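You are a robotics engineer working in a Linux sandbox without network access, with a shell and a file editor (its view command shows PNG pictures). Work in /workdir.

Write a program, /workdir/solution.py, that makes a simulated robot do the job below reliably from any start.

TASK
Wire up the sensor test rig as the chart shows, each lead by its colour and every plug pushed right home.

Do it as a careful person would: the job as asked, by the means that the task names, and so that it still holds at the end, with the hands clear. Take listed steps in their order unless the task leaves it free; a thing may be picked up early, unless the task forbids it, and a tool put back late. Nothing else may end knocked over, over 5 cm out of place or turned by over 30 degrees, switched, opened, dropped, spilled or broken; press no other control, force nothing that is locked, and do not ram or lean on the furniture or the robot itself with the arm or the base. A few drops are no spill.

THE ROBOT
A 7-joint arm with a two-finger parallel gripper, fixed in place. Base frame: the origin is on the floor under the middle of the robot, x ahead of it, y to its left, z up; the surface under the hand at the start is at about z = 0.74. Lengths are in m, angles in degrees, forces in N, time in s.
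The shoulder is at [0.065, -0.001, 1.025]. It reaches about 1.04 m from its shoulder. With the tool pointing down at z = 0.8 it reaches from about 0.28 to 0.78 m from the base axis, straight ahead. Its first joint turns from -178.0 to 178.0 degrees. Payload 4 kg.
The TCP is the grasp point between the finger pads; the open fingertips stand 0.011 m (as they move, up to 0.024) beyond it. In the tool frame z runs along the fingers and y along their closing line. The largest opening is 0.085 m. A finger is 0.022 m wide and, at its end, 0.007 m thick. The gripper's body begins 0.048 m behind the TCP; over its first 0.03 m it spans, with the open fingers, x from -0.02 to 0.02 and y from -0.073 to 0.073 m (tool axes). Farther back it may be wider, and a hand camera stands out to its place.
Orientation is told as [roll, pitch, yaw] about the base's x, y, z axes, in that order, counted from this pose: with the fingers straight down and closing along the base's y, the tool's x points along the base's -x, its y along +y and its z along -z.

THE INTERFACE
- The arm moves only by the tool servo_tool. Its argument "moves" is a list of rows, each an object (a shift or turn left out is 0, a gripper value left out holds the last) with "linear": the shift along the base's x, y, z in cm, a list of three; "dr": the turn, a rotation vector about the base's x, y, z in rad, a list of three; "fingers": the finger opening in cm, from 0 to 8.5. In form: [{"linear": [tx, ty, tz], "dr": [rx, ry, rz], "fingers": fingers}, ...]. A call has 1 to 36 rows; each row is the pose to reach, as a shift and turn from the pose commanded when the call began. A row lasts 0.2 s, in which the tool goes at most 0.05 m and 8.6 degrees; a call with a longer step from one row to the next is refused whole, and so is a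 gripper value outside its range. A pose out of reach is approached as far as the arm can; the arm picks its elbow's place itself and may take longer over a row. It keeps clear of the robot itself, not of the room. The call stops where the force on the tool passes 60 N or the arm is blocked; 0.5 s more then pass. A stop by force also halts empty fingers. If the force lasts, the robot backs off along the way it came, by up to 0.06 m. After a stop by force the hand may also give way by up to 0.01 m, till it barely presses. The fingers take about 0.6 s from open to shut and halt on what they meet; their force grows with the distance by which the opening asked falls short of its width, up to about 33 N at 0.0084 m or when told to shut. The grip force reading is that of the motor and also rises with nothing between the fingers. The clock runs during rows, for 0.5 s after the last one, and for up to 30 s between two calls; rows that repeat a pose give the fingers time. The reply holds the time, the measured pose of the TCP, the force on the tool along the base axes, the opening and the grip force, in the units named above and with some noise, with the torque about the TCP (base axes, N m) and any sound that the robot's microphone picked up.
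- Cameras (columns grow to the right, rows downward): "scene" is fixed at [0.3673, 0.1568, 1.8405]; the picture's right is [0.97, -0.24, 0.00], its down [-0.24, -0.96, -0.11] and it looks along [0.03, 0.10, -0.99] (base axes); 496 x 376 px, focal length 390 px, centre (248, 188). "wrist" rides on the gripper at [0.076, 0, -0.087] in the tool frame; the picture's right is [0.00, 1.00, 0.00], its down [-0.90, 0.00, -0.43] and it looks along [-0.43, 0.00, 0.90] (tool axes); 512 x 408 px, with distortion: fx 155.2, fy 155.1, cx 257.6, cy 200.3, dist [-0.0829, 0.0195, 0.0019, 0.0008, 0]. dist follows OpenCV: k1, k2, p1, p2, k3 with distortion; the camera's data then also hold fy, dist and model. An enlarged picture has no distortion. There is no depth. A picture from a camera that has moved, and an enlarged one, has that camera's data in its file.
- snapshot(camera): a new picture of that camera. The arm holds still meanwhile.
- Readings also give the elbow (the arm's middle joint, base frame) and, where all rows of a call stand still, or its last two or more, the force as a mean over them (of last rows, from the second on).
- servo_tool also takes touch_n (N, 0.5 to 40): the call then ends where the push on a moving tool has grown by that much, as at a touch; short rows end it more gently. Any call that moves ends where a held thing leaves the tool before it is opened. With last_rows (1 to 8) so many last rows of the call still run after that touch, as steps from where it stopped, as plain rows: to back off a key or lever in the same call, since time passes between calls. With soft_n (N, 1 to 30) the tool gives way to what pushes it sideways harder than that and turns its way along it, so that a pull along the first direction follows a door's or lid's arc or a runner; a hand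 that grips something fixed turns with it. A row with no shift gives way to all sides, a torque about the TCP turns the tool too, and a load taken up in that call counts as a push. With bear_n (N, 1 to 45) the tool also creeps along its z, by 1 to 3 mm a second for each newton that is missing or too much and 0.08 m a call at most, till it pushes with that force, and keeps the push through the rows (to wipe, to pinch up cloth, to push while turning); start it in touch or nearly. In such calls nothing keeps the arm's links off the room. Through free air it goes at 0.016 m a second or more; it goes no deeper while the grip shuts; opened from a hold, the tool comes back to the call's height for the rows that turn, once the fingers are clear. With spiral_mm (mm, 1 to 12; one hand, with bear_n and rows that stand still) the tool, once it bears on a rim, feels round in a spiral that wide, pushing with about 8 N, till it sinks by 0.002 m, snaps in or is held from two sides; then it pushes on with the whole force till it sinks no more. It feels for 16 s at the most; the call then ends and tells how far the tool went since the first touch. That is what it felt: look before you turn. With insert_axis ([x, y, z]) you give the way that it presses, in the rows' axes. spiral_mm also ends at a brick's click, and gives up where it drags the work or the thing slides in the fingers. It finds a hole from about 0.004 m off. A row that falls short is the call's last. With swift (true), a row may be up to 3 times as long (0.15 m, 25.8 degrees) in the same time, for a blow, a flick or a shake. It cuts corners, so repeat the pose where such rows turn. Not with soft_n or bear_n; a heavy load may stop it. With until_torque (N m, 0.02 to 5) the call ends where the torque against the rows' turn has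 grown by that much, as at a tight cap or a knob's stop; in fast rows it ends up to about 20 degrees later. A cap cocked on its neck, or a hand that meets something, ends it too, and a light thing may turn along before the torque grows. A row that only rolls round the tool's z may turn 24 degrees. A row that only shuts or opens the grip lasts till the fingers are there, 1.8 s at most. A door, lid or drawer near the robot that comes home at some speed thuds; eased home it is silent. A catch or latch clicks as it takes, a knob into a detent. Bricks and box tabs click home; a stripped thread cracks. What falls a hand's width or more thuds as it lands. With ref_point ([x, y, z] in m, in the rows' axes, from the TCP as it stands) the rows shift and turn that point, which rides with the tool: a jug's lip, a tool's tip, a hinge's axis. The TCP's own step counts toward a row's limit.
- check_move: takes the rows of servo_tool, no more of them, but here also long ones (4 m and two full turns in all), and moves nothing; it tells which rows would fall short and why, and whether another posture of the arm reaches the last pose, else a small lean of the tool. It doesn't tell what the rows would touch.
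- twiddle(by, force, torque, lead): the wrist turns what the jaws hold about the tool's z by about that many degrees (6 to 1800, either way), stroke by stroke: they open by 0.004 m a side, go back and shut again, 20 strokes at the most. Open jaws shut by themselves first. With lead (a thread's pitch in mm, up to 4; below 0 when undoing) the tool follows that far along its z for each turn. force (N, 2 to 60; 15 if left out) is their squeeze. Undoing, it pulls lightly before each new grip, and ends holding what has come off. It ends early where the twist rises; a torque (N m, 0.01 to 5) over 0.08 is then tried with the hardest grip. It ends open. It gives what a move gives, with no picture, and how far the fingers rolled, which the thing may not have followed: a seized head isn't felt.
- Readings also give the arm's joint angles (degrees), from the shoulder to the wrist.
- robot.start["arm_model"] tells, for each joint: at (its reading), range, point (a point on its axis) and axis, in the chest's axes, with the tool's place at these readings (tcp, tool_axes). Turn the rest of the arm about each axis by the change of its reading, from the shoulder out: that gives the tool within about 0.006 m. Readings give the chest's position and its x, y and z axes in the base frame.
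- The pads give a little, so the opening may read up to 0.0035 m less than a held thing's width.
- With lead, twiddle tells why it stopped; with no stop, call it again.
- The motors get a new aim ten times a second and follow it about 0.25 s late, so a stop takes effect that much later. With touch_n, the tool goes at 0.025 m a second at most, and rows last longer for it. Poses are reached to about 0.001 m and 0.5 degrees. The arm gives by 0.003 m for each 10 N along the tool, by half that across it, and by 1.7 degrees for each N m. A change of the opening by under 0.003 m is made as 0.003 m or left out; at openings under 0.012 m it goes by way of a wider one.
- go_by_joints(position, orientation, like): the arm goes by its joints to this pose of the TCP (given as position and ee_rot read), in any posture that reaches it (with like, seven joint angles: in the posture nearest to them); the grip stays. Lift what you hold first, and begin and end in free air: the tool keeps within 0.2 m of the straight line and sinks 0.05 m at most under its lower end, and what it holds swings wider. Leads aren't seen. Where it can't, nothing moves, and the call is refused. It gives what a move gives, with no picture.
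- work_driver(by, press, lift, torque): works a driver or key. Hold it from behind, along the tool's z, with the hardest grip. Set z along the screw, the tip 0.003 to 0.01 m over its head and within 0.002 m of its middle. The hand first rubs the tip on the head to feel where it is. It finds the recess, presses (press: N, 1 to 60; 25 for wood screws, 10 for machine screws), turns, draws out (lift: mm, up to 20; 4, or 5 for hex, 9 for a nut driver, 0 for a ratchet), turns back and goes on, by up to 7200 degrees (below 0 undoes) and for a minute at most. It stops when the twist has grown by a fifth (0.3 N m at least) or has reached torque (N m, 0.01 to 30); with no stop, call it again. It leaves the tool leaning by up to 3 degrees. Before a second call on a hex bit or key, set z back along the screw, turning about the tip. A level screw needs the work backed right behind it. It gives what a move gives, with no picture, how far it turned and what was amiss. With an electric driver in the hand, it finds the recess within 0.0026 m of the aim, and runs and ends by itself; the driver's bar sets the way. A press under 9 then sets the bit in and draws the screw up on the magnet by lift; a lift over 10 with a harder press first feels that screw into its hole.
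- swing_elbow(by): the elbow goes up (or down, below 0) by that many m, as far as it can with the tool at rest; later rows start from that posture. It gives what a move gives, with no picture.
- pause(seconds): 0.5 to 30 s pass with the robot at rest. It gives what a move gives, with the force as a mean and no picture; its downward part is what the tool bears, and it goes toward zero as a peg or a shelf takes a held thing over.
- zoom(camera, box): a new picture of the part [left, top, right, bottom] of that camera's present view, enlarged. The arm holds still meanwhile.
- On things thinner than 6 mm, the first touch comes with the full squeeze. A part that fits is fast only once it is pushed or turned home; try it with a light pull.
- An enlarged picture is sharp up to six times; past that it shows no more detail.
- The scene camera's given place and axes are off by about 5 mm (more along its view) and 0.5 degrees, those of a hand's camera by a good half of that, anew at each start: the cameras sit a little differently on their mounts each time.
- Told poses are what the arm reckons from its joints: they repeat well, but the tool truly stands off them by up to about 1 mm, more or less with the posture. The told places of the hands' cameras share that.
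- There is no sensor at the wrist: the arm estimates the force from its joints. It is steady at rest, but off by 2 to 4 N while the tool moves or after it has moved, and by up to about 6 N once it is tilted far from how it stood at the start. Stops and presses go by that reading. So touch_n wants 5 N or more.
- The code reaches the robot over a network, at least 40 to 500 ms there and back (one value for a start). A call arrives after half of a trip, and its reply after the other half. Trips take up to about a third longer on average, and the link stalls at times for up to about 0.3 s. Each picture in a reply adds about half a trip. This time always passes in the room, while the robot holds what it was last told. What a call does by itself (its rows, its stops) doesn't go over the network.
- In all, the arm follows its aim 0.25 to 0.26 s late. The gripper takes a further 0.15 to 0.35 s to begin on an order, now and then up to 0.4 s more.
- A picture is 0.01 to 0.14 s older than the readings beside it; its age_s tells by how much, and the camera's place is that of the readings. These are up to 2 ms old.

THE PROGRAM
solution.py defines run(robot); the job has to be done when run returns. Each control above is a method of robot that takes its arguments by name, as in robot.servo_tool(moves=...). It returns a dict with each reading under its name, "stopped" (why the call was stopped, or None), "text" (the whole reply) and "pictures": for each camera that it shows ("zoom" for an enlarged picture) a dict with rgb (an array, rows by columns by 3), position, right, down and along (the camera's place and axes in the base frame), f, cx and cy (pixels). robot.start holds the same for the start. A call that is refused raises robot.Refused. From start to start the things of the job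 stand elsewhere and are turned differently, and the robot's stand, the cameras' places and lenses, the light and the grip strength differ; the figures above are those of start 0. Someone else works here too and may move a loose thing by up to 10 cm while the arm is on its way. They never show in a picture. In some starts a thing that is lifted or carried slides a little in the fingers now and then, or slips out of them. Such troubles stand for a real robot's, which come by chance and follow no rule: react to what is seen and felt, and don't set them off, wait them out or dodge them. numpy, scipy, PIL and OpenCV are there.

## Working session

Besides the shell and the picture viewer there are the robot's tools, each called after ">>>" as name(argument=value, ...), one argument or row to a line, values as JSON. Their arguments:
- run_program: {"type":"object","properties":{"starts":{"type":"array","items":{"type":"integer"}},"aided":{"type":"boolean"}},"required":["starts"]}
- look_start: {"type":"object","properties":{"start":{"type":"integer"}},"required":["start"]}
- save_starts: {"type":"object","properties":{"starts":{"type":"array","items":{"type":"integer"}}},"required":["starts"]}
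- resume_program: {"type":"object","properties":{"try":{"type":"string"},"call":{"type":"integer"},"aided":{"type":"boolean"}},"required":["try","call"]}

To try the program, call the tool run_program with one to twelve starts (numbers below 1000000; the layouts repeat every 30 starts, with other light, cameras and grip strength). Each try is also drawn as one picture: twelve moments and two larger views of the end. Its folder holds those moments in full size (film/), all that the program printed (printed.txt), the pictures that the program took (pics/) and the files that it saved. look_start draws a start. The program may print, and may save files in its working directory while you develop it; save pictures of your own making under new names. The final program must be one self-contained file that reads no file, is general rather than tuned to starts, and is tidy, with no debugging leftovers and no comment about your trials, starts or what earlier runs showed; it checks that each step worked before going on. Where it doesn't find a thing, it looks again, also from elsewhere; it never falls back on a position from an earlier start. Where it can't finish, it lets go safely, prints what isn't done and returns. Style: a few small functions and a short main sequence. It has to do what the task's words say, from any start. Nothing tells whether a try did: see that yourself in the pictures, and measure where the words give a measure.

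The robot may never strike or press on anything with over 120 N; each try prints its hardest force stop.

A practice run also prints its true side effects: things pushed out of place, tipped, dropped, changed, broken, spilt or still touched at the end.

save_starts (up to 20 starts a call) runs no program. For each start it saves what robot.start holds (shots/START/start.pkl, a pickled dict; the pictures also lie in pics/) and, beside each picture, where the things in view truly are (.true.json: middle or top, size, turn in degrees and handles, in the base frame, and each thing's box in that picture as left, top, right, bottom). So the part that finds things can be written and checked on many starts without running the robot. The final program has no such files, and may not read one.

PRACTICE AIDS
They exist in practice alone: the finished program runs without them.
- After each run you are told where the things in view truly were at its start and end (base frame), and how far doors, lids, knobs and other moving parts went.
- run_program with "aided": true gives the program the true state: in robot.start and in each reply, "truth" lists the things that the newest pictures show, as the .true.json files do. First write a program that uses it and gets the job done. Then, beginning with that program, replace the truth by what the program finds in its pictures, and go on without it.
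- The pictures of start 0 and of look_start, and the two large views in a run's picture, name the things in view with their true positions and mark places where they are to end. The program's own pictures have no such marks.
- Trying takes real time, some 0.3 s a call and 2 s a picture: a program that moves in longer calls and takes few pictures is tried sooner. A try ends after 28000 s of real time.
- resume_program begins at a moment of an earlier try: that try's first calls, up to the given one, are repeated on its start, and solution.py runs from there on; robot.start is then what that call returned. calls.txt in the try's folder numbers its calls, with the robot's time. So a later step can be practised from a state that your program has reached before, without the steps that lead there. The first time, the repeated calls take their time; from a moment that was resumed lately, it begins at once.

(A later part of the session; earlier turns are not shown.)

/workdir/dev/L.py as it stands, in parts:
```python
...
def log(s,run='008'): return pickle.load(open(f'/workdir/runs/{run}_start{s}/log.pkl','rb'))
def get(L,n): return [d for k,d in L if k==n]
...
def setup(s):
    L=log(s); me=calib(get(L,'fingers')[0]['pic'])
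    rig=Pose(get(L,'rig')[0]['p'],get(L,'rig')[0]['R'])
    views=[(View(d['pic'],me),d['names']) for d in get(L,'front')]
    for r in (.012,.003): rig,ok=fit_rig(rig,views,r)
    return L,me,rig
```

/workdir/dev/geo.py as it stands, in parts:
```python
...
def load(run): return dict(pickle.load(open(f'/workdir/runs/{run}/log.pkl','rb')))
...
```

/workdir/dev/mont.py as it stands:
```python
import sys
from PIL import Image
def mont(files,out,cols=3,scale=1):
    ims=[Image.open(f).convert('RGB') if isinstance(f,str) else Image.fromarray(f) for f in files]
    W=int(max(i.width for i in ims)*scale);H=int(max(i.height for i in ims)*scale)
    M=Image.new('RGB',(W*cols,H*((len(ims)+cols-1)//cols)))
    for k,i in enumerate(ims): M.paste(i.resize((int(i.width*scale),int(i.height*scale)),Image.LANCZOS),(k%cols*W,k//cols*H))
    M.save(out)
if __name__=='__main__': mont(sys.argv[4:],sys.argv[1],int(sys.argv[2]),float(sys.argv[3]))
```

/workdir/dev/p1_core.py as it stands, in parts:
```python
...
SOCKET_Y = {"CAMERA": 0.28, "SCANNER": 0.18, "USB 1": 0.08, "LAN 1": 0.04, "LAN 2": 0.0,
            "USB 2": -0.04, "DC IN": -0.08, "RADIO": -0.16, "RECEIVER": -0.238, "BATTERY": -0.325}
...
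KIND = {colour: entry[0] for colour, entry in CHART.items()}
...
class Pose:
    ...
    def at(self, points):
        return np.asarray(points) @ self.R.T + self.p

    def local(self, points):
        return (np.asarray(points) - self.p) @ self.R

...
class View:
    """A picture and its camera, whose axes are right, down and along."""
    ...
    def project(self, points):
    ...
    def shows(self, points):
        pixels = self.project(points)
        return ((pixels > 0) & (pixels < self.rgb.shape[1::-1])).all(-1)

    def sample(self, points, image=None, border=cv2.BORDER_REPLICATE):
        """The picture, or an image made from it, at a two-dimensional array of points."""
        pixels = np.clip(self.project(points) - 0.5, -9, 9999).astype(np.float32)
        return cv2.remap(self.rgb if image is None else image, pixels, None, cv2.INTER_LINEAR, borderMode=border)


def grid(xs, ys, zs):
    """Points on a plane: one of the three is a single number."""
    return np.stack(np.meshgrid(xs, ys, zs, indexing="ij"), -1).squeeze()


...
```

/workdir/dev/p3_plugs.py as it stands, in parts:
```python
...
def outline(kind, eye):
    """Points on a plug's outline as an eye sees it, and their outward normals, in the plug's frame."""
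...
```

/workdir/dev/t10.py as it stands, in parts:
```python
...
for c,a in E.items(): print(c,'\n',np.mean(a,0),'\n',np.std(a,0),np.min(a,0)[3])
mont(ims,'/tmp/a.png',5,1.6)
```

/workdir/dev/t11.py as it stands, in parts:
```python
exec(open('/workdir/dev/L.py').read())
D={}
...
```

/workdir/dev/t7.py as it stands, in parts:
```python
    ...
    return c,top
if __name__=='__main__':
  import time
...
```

```bash
cd /workdir/dev; cat > sv.py <<'EOF'
exec(open('/workdir/dev/L.py').read())
def mosaic(pics,rig,me,cell=.0015):
    P=rig.at(grid(np.arange(-.32,.05,cell),np.arange(-.5,.5,cell),.007)); out=np.zeros(P.shape,np.uint8); near=np.full(P.shape[:2],9.)
    for p in pics:
        v=View(p,me); far=np.linalg.norm(P-v.camera.p,axis=-1); b=(far<near)&v.shows(P); near[b]=far[b]; out[b]=v.sample(P)[b]
    return out[::-1,::-1]
def ctx(L):
    r=get(L,'rig')[0]; return Pose(r['p'],r['R']),Pose(r['me']),r['grey']
if __name__=='__main__':
    ims=[]
    for arg in sys.argv[2:]:
        s,_,ks=arg.partition(':')
        L=log(s,sys.argv[1]); rig,me,grey=ctx(L); S=get(L,'survey')
        for k in (eval('['+ks+']') if ks else range(len(S))):
            im=mosaic(S[k]['pics'],rig,me).copy(); cv2.putText(im,f'{s}:{k%len(S)}',(4,240),0,.6,(255,255,255),2); ims.append(im)
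    mont(ims,'/tmp/a.png',3 if len(ims)>4 else 2,.9)
EOF
python3 sv.py 010 1
```

```text
(no output)
```

View /tmp/a.png

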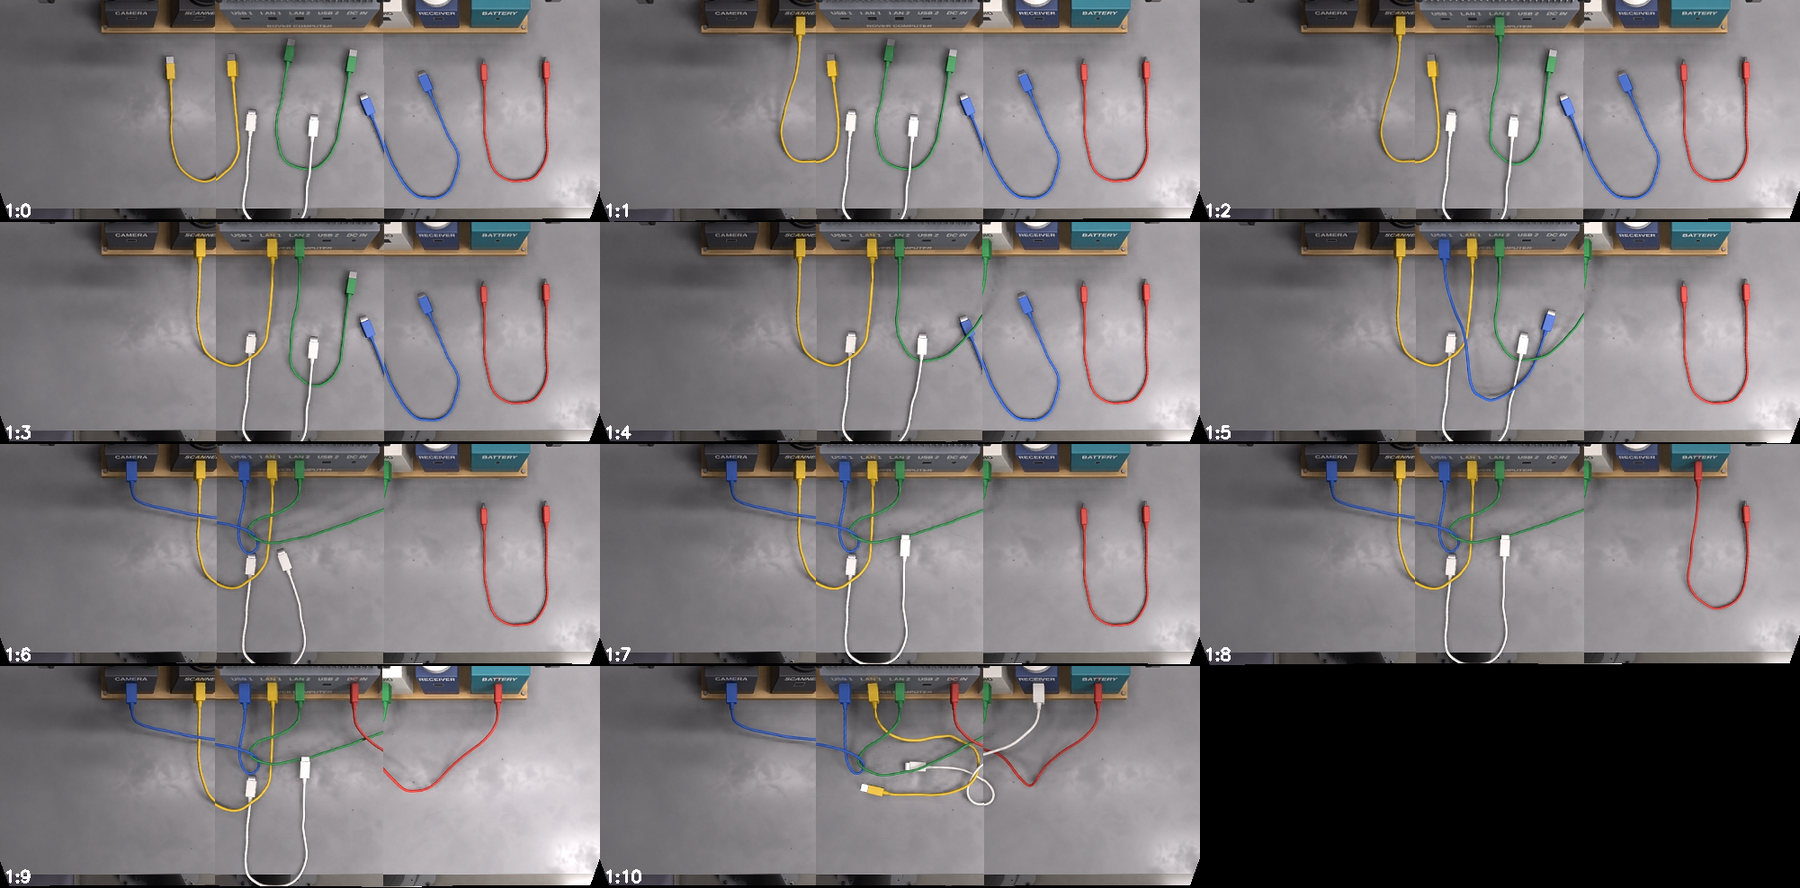

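```bash
cd /workdir/dev; python3 sv.py 010 0:0,5,8,10 2:0,4,7,9,10 3:0,5,10 7:0,6,10; cd ../runs; for s in 2 3 7; do echo == $s; grep -e '^[a-z]* [A-Z]' -e TROUBLE -e SPIRAL -e '^ down [^N]' -e '^ carried [^N]' 010_start$s/notes.txt | cut -c1-90 | tr -s ' ' | tr '\n' '|'; echo; done
```

```text
== 2
yellow SCANNER 0.51 [-146.31 313.55 6. ] t 95.0|green RADIO 0.87 [-56.3 -43.76 6. ] t 143.3|white USB 2 1.0 [-41.21 -9.43 4.25] t 191.2|green LAN 2 0.0 [-83.71 56.88 6. ] t 256.3| SPIRAL None None [-2.88 -0.01 -0.82] [-9.76 6.93 3.9 ]|yellow LAN 1 0.0 [-188.15 216.88 6. ] t 341.8|white RECEIVER 0.01 [-25.05 96.78 4.25] t 391.0|red BATTERY 1.0 [ -35.31 -319.62 5.5 ] t 440.0|red DC IN 0.05 [ -67.96 -415.49 5.5 ] t 505.8|blue CAMERA 1.85 [-191.28 -110. 4.25] t 574.9|blue USB 1 0.0 [ -5.05 282.22 4.25] t 624.4| TROUBLE plug not where it was|
== 3
green LAN 2 0.52 [-56.3 -70.76 6. ] t 75.4|green RADIO 0.06 [ -40.3 -173.76 6. ] t 139.9|blue USB 1 0.28 [-102.05 -232.22 4.25] t 204.0|white USB 2 0.67 [-55.48 176.38 4.25] t 290.8|yellow SCANNER 0.51 [-66.1 335. 6. ] t 337.4|yellow LAN 1 0.07 [-66.54 231.34 6. ] t 385.1|red BATTERY 1.02 [ -69.76 -273.71 5.5 ] t 451.0|white RECEIVER 0.07 [-88.1 80.9 4.25] t 495.5|blue CAMERA 1.67 [ -91. -134.72 4.25] t 561.1|red DC IN 1.97 [-134.38 16.69 5.5 ] t 609.8| down stopped in row 5: the force on the tool changed by as much as was asked; the command|
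== 7
red BATTERY 0.5 [ -32.94 -333.26 5.5 ] t 104.4|red DC IN 1.16 [ -94.94 -248.26 5.5 ] t 179.9|blue USB 1 0.38 [-33.84 -19.79 4.25] t 254.3|green LAN 2 0.5 [-59.15 25.88 6. ] t 308.9|green RADIO 0.24 [-66.1 -79. 6. ] t 363.1| SPIRAL 'stopped in row 3: it sank and bears again, or is held from two sides; the command|white USB 2 0.5 [-41.84 161.21 4.25] t 445.2|white RECEIVER 0.0 [-81.48 34.38 4.25] t 518.2|yellow SCANNER 1.01 [-64.3 216.76 6. ] t 592.1|yellow LAN 1 0.23 [-46.15 321.88 6. ] t 645.3|blue CAMERA 0.02 [-5.05 90.22 4.25] t 720.4| TROUBLE plug not where it was|
```

View /tmp/a.png

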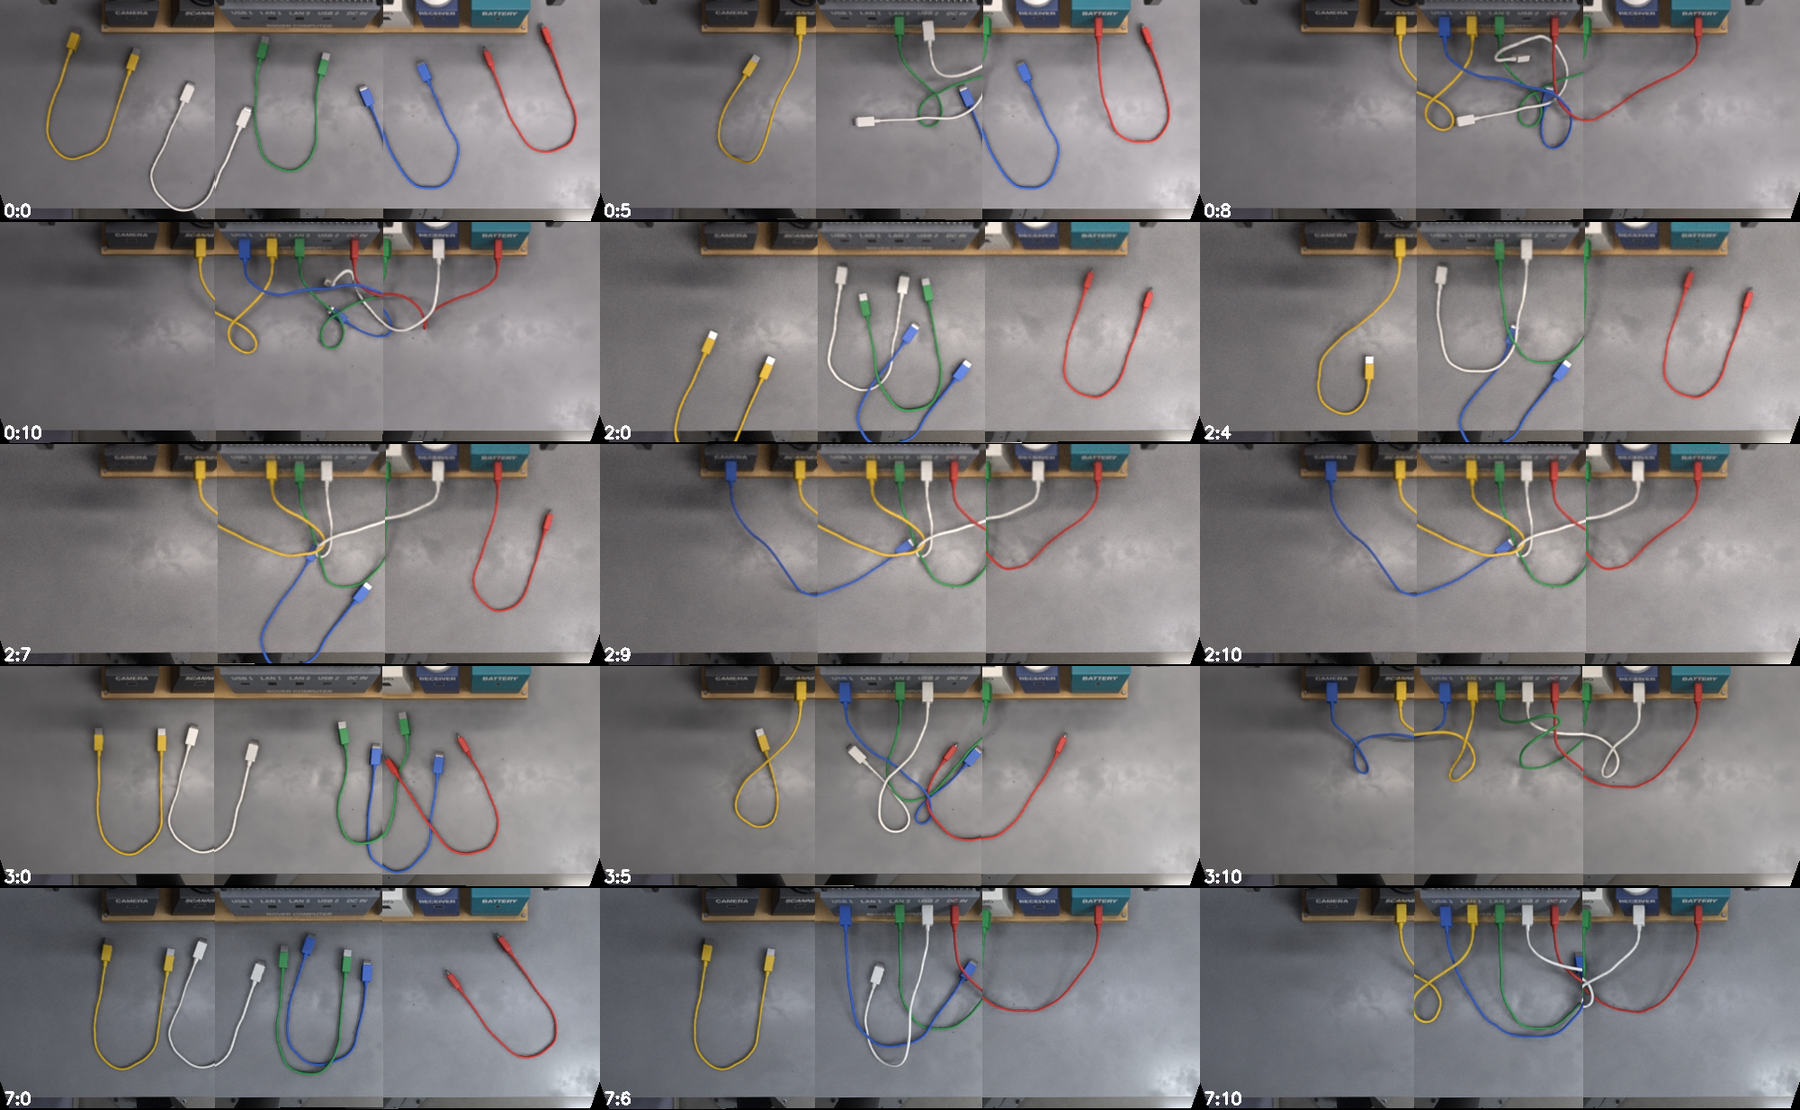

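```bash
cd /workdir/dev; python3 - <<'EOF'
exec(open('/workdir/dev/L.py').read())
L,me,rig=setup(3); ims=[]
st=pickle.load(open('/workdir/shots/3/start.pkl','rb'))
def box(im,v,x0,x1,y0,y1,z):
    P=v.project(rig.at([(x0,y0,z),(x0,y1,z),(x1,y1,z),(x1,y0,z)]))
    cv2.polylines(im,[((P-.5)*16).astype(np.int32)],True,(255,0,255),1,cv2.LINE_AA,4)
for d in get(L,'front'):
    v=View(d['pic'],me); ys=np.mean([SOCKET_Y[n] for n in d['names']])
    im=v.sample(rig.at(grid(0,ys+np.arange(.12,-.12,-.0004),np.arange(.13,0,-.0004)).transpose(1,0,2)),border=cv2.BORDER_CONSTANT).copy(); im[::25,::6]=255; ims.append(im)
v=View(get(L,'over')[0]['pic'],me)
for y in (.22,0,-.24):
    im=v.sample(rig.at(grid(0,y+np.arange(.12,-.12,-.0004),np.arange(.13,0,-.0004)).transpose(1,0,2)),border=cv2.BORDER_CONSTANT).copy(); im[::25,::6]=255; ims.append(im)
mont(ims,'/tmp/a.png',3,1)
EOF
ls ../runs/010_start3/film | tail -3
```

```text
09_476s.png
10_589s.png
11_660s.png
```

View /tmp/a.png

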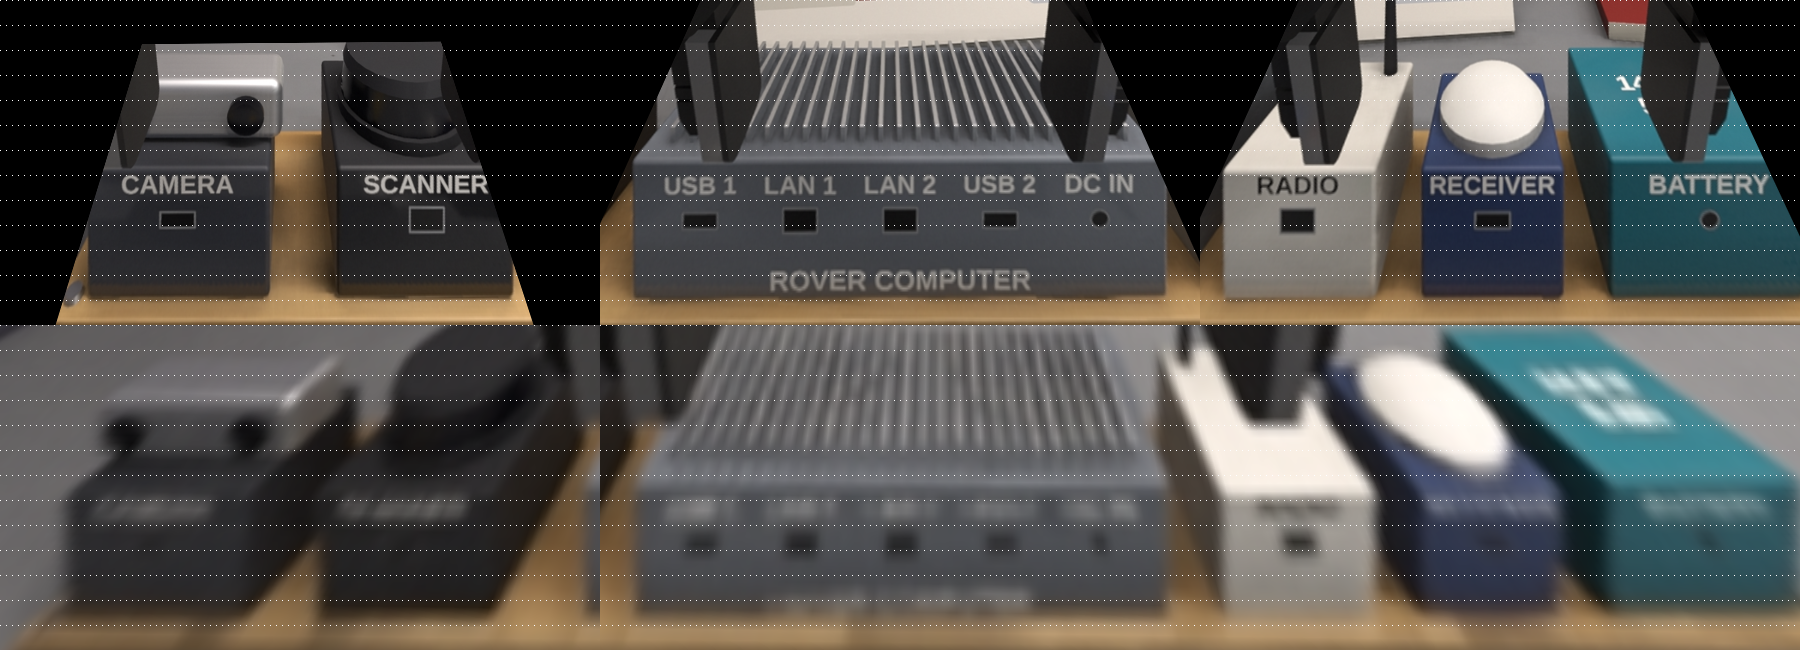

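View /workdir/runs/010_start3/film.png

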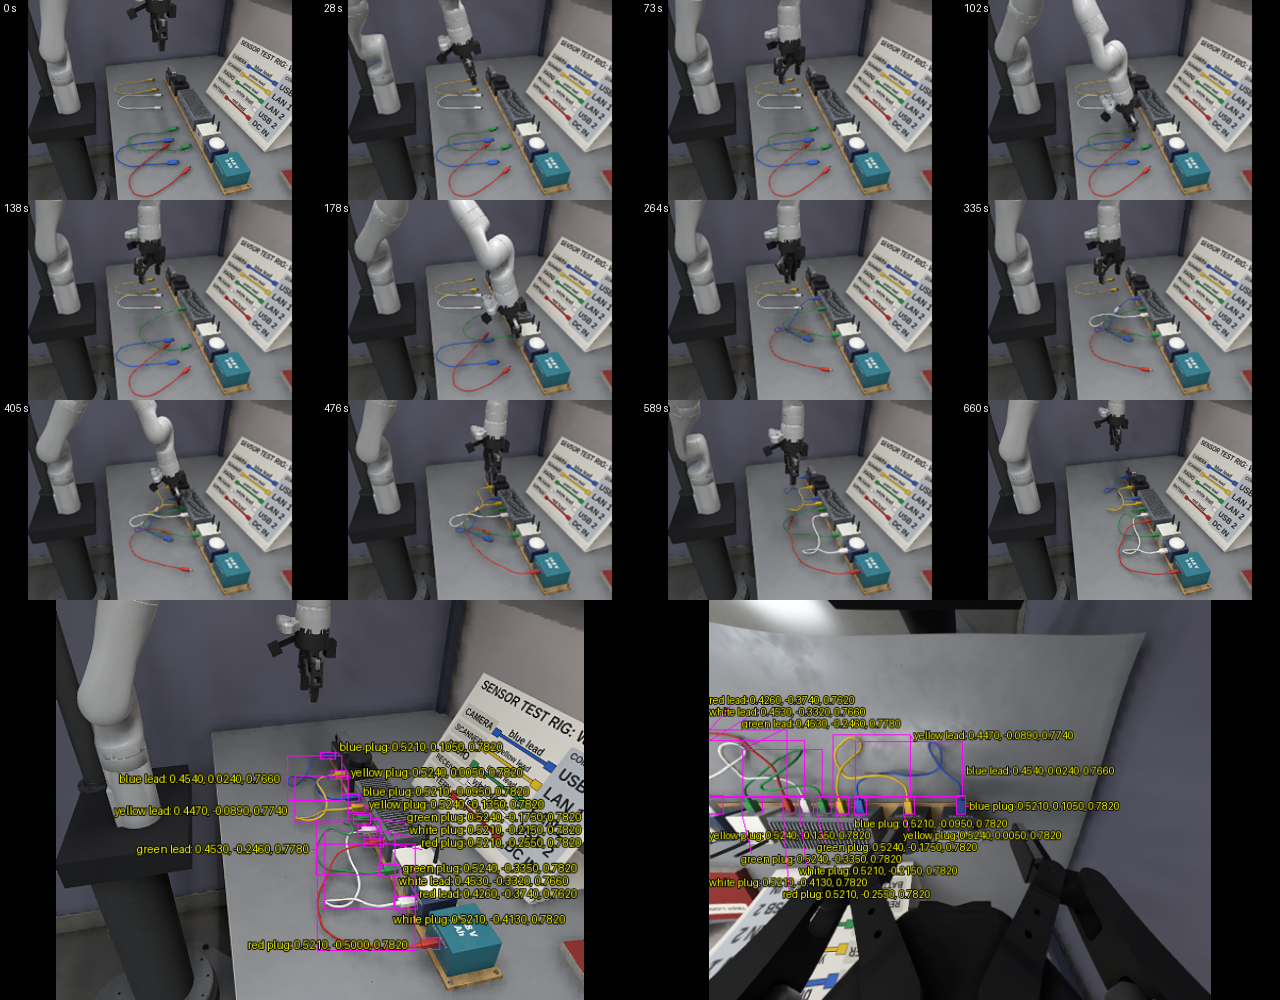

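```bash
cd /workdir/dev; cat > t12.py <<'EOF'
exec(open('/workdir/dev/sv.py').read().split("if __name__")[0])
ims=[]
for s,ks in ((0,(0,2,3,7,8)),(3,(0,3,6,7,9))):
    L=log(s,'010'); rig,me,grey=ctx(L); H=get(L,'inhand')
    for k in ks:
        d=H[k]; v=View(d['pic'],me); im=v.rgb.copy(); im=(255*(im/255.)**.7).astype(np.uint8); im=cv2.resize(im,None,fx=2,fy=2,interpolation=cv2.INTER_CUBIC)
        p=Pose(*d['guess']); P,N=outline(KIND[d['colour']],p.local(v.camera.p))
        for u in v.project(p.at(P)): cv2.circle(im,tuple(((2*u-.5)*16).astype(int)),20,(255,0,255),-1,cv2.LINE_AA,4)
        ims.append(im[0:640,332:692])
mont(ims,'/tmp/a.png',5,1)
EOF
python3 t12.py
```

```text
(no output)
```

View /tmp/a.png

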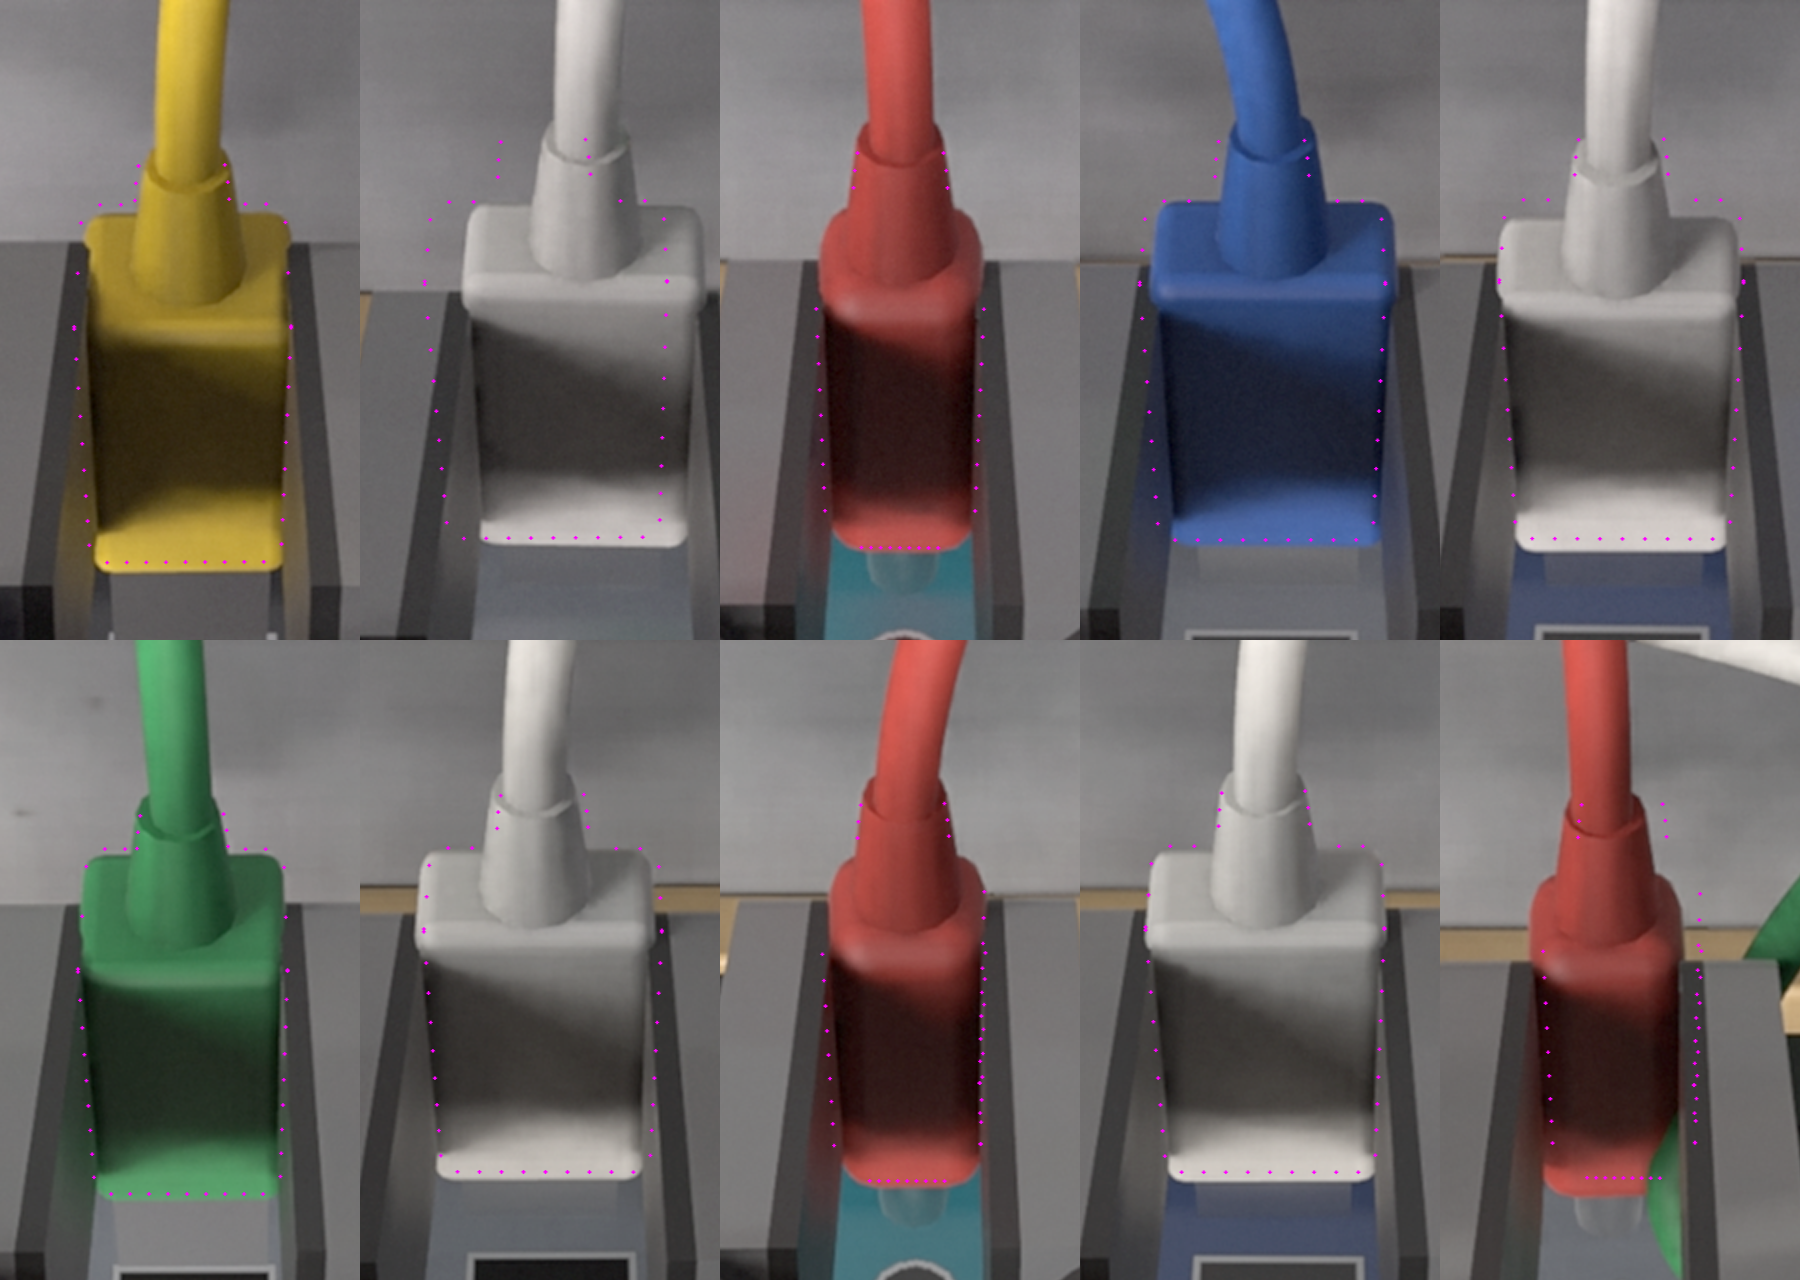

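```bash
cd /workdir/runs; for s in 0 2 7; do grep -B5 -A2 SPIRAL 010_start$s/notes.txt | sed 's/the force on the tool changed.*got//; s/; the commanded pose is now the measured one//' | cut -c1-170; echo; done; grep -h '^ push' 010_start*/notes.txt | sed 's/.*got"//' | tr -s ' ' | head -60 | paste - - -
```

```text
 down None [0.01 0.49 2.59] [ 5.  -0.9  7. ]
 grip 0.0161 32.7 [2.2 0.3 7. ]
 carried None 0.0161 [ 0.3 -1.6  1.6]
 inhand 0.53 [ 1.93  0.89 -0.81] -2.5 0.6 hole [-0.   -0.12  0.36]
 push "stopped in row 17: " None [-7.98  0.11 -0.76] [-1.91 -1.62  1.8 ]
 SPIRAL 'stopped in row 3: it sank and bears again, or is held from two sides' None [-2.85 -2.31  1.43] [-1.56 -1.27 -0.3 ]
 relaxed [-2.85 -2.31  1.43] [-1.56 -1.27 -0.3 ]
 seated 0.8 [-4.37 -0.4   0.  ]

 down None [0.38 0.13 0.7 ] [0.2 0.9 3.2]
 grip 0.0139 24.4 [-0.1  0.9  3.3]
 carried None 0.0139 [-1.3  0.6  1.4]
 inhand 0.73 [ 2.43 -0.28 -0.95] 0.1 -1.9 hole [-0.   -0.6   0.12]
 push "stopped in row 26: " None [-3.26  0.15 -0.9 ] [-1.27  0.57  0.2 ]
 SPIRAL None None [-2.88 -0.01 -0.82] [-9.76  6.93  3.9 ]
 relaxed [-2.87  0.03 -0.82] [-0.85  7.07 -0.2 ]
 seated 0.86 [-3.78 -0.08 -0.  ]

 down None [1.1  0.98 2.18] [3.8 5.1 5.3]
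 grip 0.0152 34.0 [3.6 3.  9. ]
 carried None 0.0144 [3.2 2.3 0.3]
 inhand 0.51 [ 1.14 -1.83 -3.03] 0.0 -3.1 hole [0.   0.12 0.36]
 push "stopped in row 18: " None [-11.69   0.7   -2.27] [ 2.05 -0.5  -0.2 ]
 SPIRAL 'stopped in row 3: it sank and bears again, or is held from two sides' None [-3.13  1.03  0.66] [ 0.14  0.99 -2.1 ]
 relaxed [-3.13  1.03  0.66] [ 0.14  0.99 -2.1 ]
 seated 0.88 [-5.68  0.2   0.  ]

 snap [ 0.51 0.14 -0.68] [-0.35 -0.21 0.3 ]	 snap [ 1.08 -0.13 -0.55] [-2.69 -1.84 0.8 ]	 None [-7.98 0.11 -0.76] [-1.91 -1.62 1.8 ]
 snap [ 0.1 -0.12 -0.21] [-1.42 -1.55 0.9 ]	 snap [ 0.62 0.75 -0.75] [-0.14 -0.99 -0.3 ]	 snap [ 0.88 0.32 -0.69] [-2.76 -3.18 2.5 ]
 snap [ 0.41 0.5 -0.15] [-1.7 -1.13 1.7 ]	 snap [ 1.25 -0.31 -0.47] [-1.06 -1.34 1.7 ]	 snap [-0.08 -0.19 0.23] [-2.26 -0.99 3.4 ]
 snap [-0.73 -0.37 -0.07] [-3.25 -0.57 0.4 ]	 snap [ 0.12 0.25 -0.49] [-5.37 2.83 0.6 ]	 snap [ 0.02 0.37 -0.71] [-3.32 2.19 -0.4 ]
 snap [ 0.12 -0.98 -0.12] [-3.11 -0.28 -0.5 ]	 snap [ 0.78 -0.61 -0.05] [-4.17 0.07 -0.1 ]	 snap [ 1.94 -0.45 -1.35] [-2.76 -0.21 -1. ]
 None [ 3.47 0.4 -1.66] [-2.33 -0.21 -0.2 ]	 snap [-1.04 -0.93 0.29] [-2.97 -0.99 0.3 ]	 snap [-0.65 -0.13 0.38] [-0.78 1.63 -0.3 ]
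 snap [ 0.62 1.55 -0.81] [-4.67 1.42 1.1 ]	 snap [ 0.18 0.08 -0.15] [-1.34 -0.07 -0.9 ]	 snap [ 0.37 0.02 -0.53] [-2.69 1.56 0. ]
 snap [ 0.95 -0.22 -0.3 ] [-1.13 0.71 0.8 ]	 None [-3.26 0.15 -0.9 ] [-1.27 0.57 0.2 ]	 snap [ 0.72 -0.38 -0.35] [-1.48 -0.21 -0.2 ]
 snap [ 0.46 -0.83 -0.41] [-3.04 2.05 -1.6 ]	 snap [-0.19 -0.74 0.3 ] [-2.55 -0.14 0.1 ]	 snap [-0.71 -0.56 -0.38] [-1.7 -0. -0.7]
 snap [ 1.05 -0.07 -0.55] [-1.34 0.49 0.5 ]	 snap [ 0.72 -0.1 -0.82] [-1.6 -1.4 0.8]	 snap [ 0.96 -0.21 -0.97] [-3.2 0.2 0.3]
 snap [ 0.84 0.07 -0.56] [ 0.7 -0.8 -0.2]	 snap [ 1.02 0.49 -0.4 ] [-2.1 0.3 0.9]	 snap [ 1.18 -0.15 -0.83] [-0.8 0.5 -0.1]
 snap [ 0.33 0.52 -0.77] [-2.7 0.2 0.4]	 snap [-0.1 -0.57 -0.97] [-1.7 1.4 1.2]	 snap [ 0.52 -0.41 -0.24] [-1. 0.1 -0.7]
 snap [ 1.25 0.22 -0.91] [-1.3 -1. -0.5]	 snap [-0.87 1.65 -0.31] [-2.6 2.1 1.4]	 snap [ 0.79 -0.41 -0.31] [-2.7 0.11 -0.6 ]
 snap [ 0.22 0.1 -0.33] [-0.28 -0.57 -0.9 ]	 snap [ 0.24 -0.01 -0.52] [-1.06 -1.77 -2.6 ]	 snap [ 1.02 0.47 -0.47] [ 1.2 0.64 -0.1 ]
 snap [ 0.81 0.16 -0.23] [-0.07 -1.2 -2. ]	 None [-11.69 0.7 -2.27] [ 2.05 -0.5 -0.2 ]	 snap [ 0.8 -0.25 -0.52] [ 0.57 -0.85 -0.9 ]
 snap [ 1.18 -0.65 -0.57] [-0.43 -1.7 -3. ]	 snap [ 0.9 0.02 -0.31] [-0.92 -1.63 -0.6 ]	 snap [ 0.87 -0.31 -0.59] [-0.78 -0.64 -0.5 ]
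```

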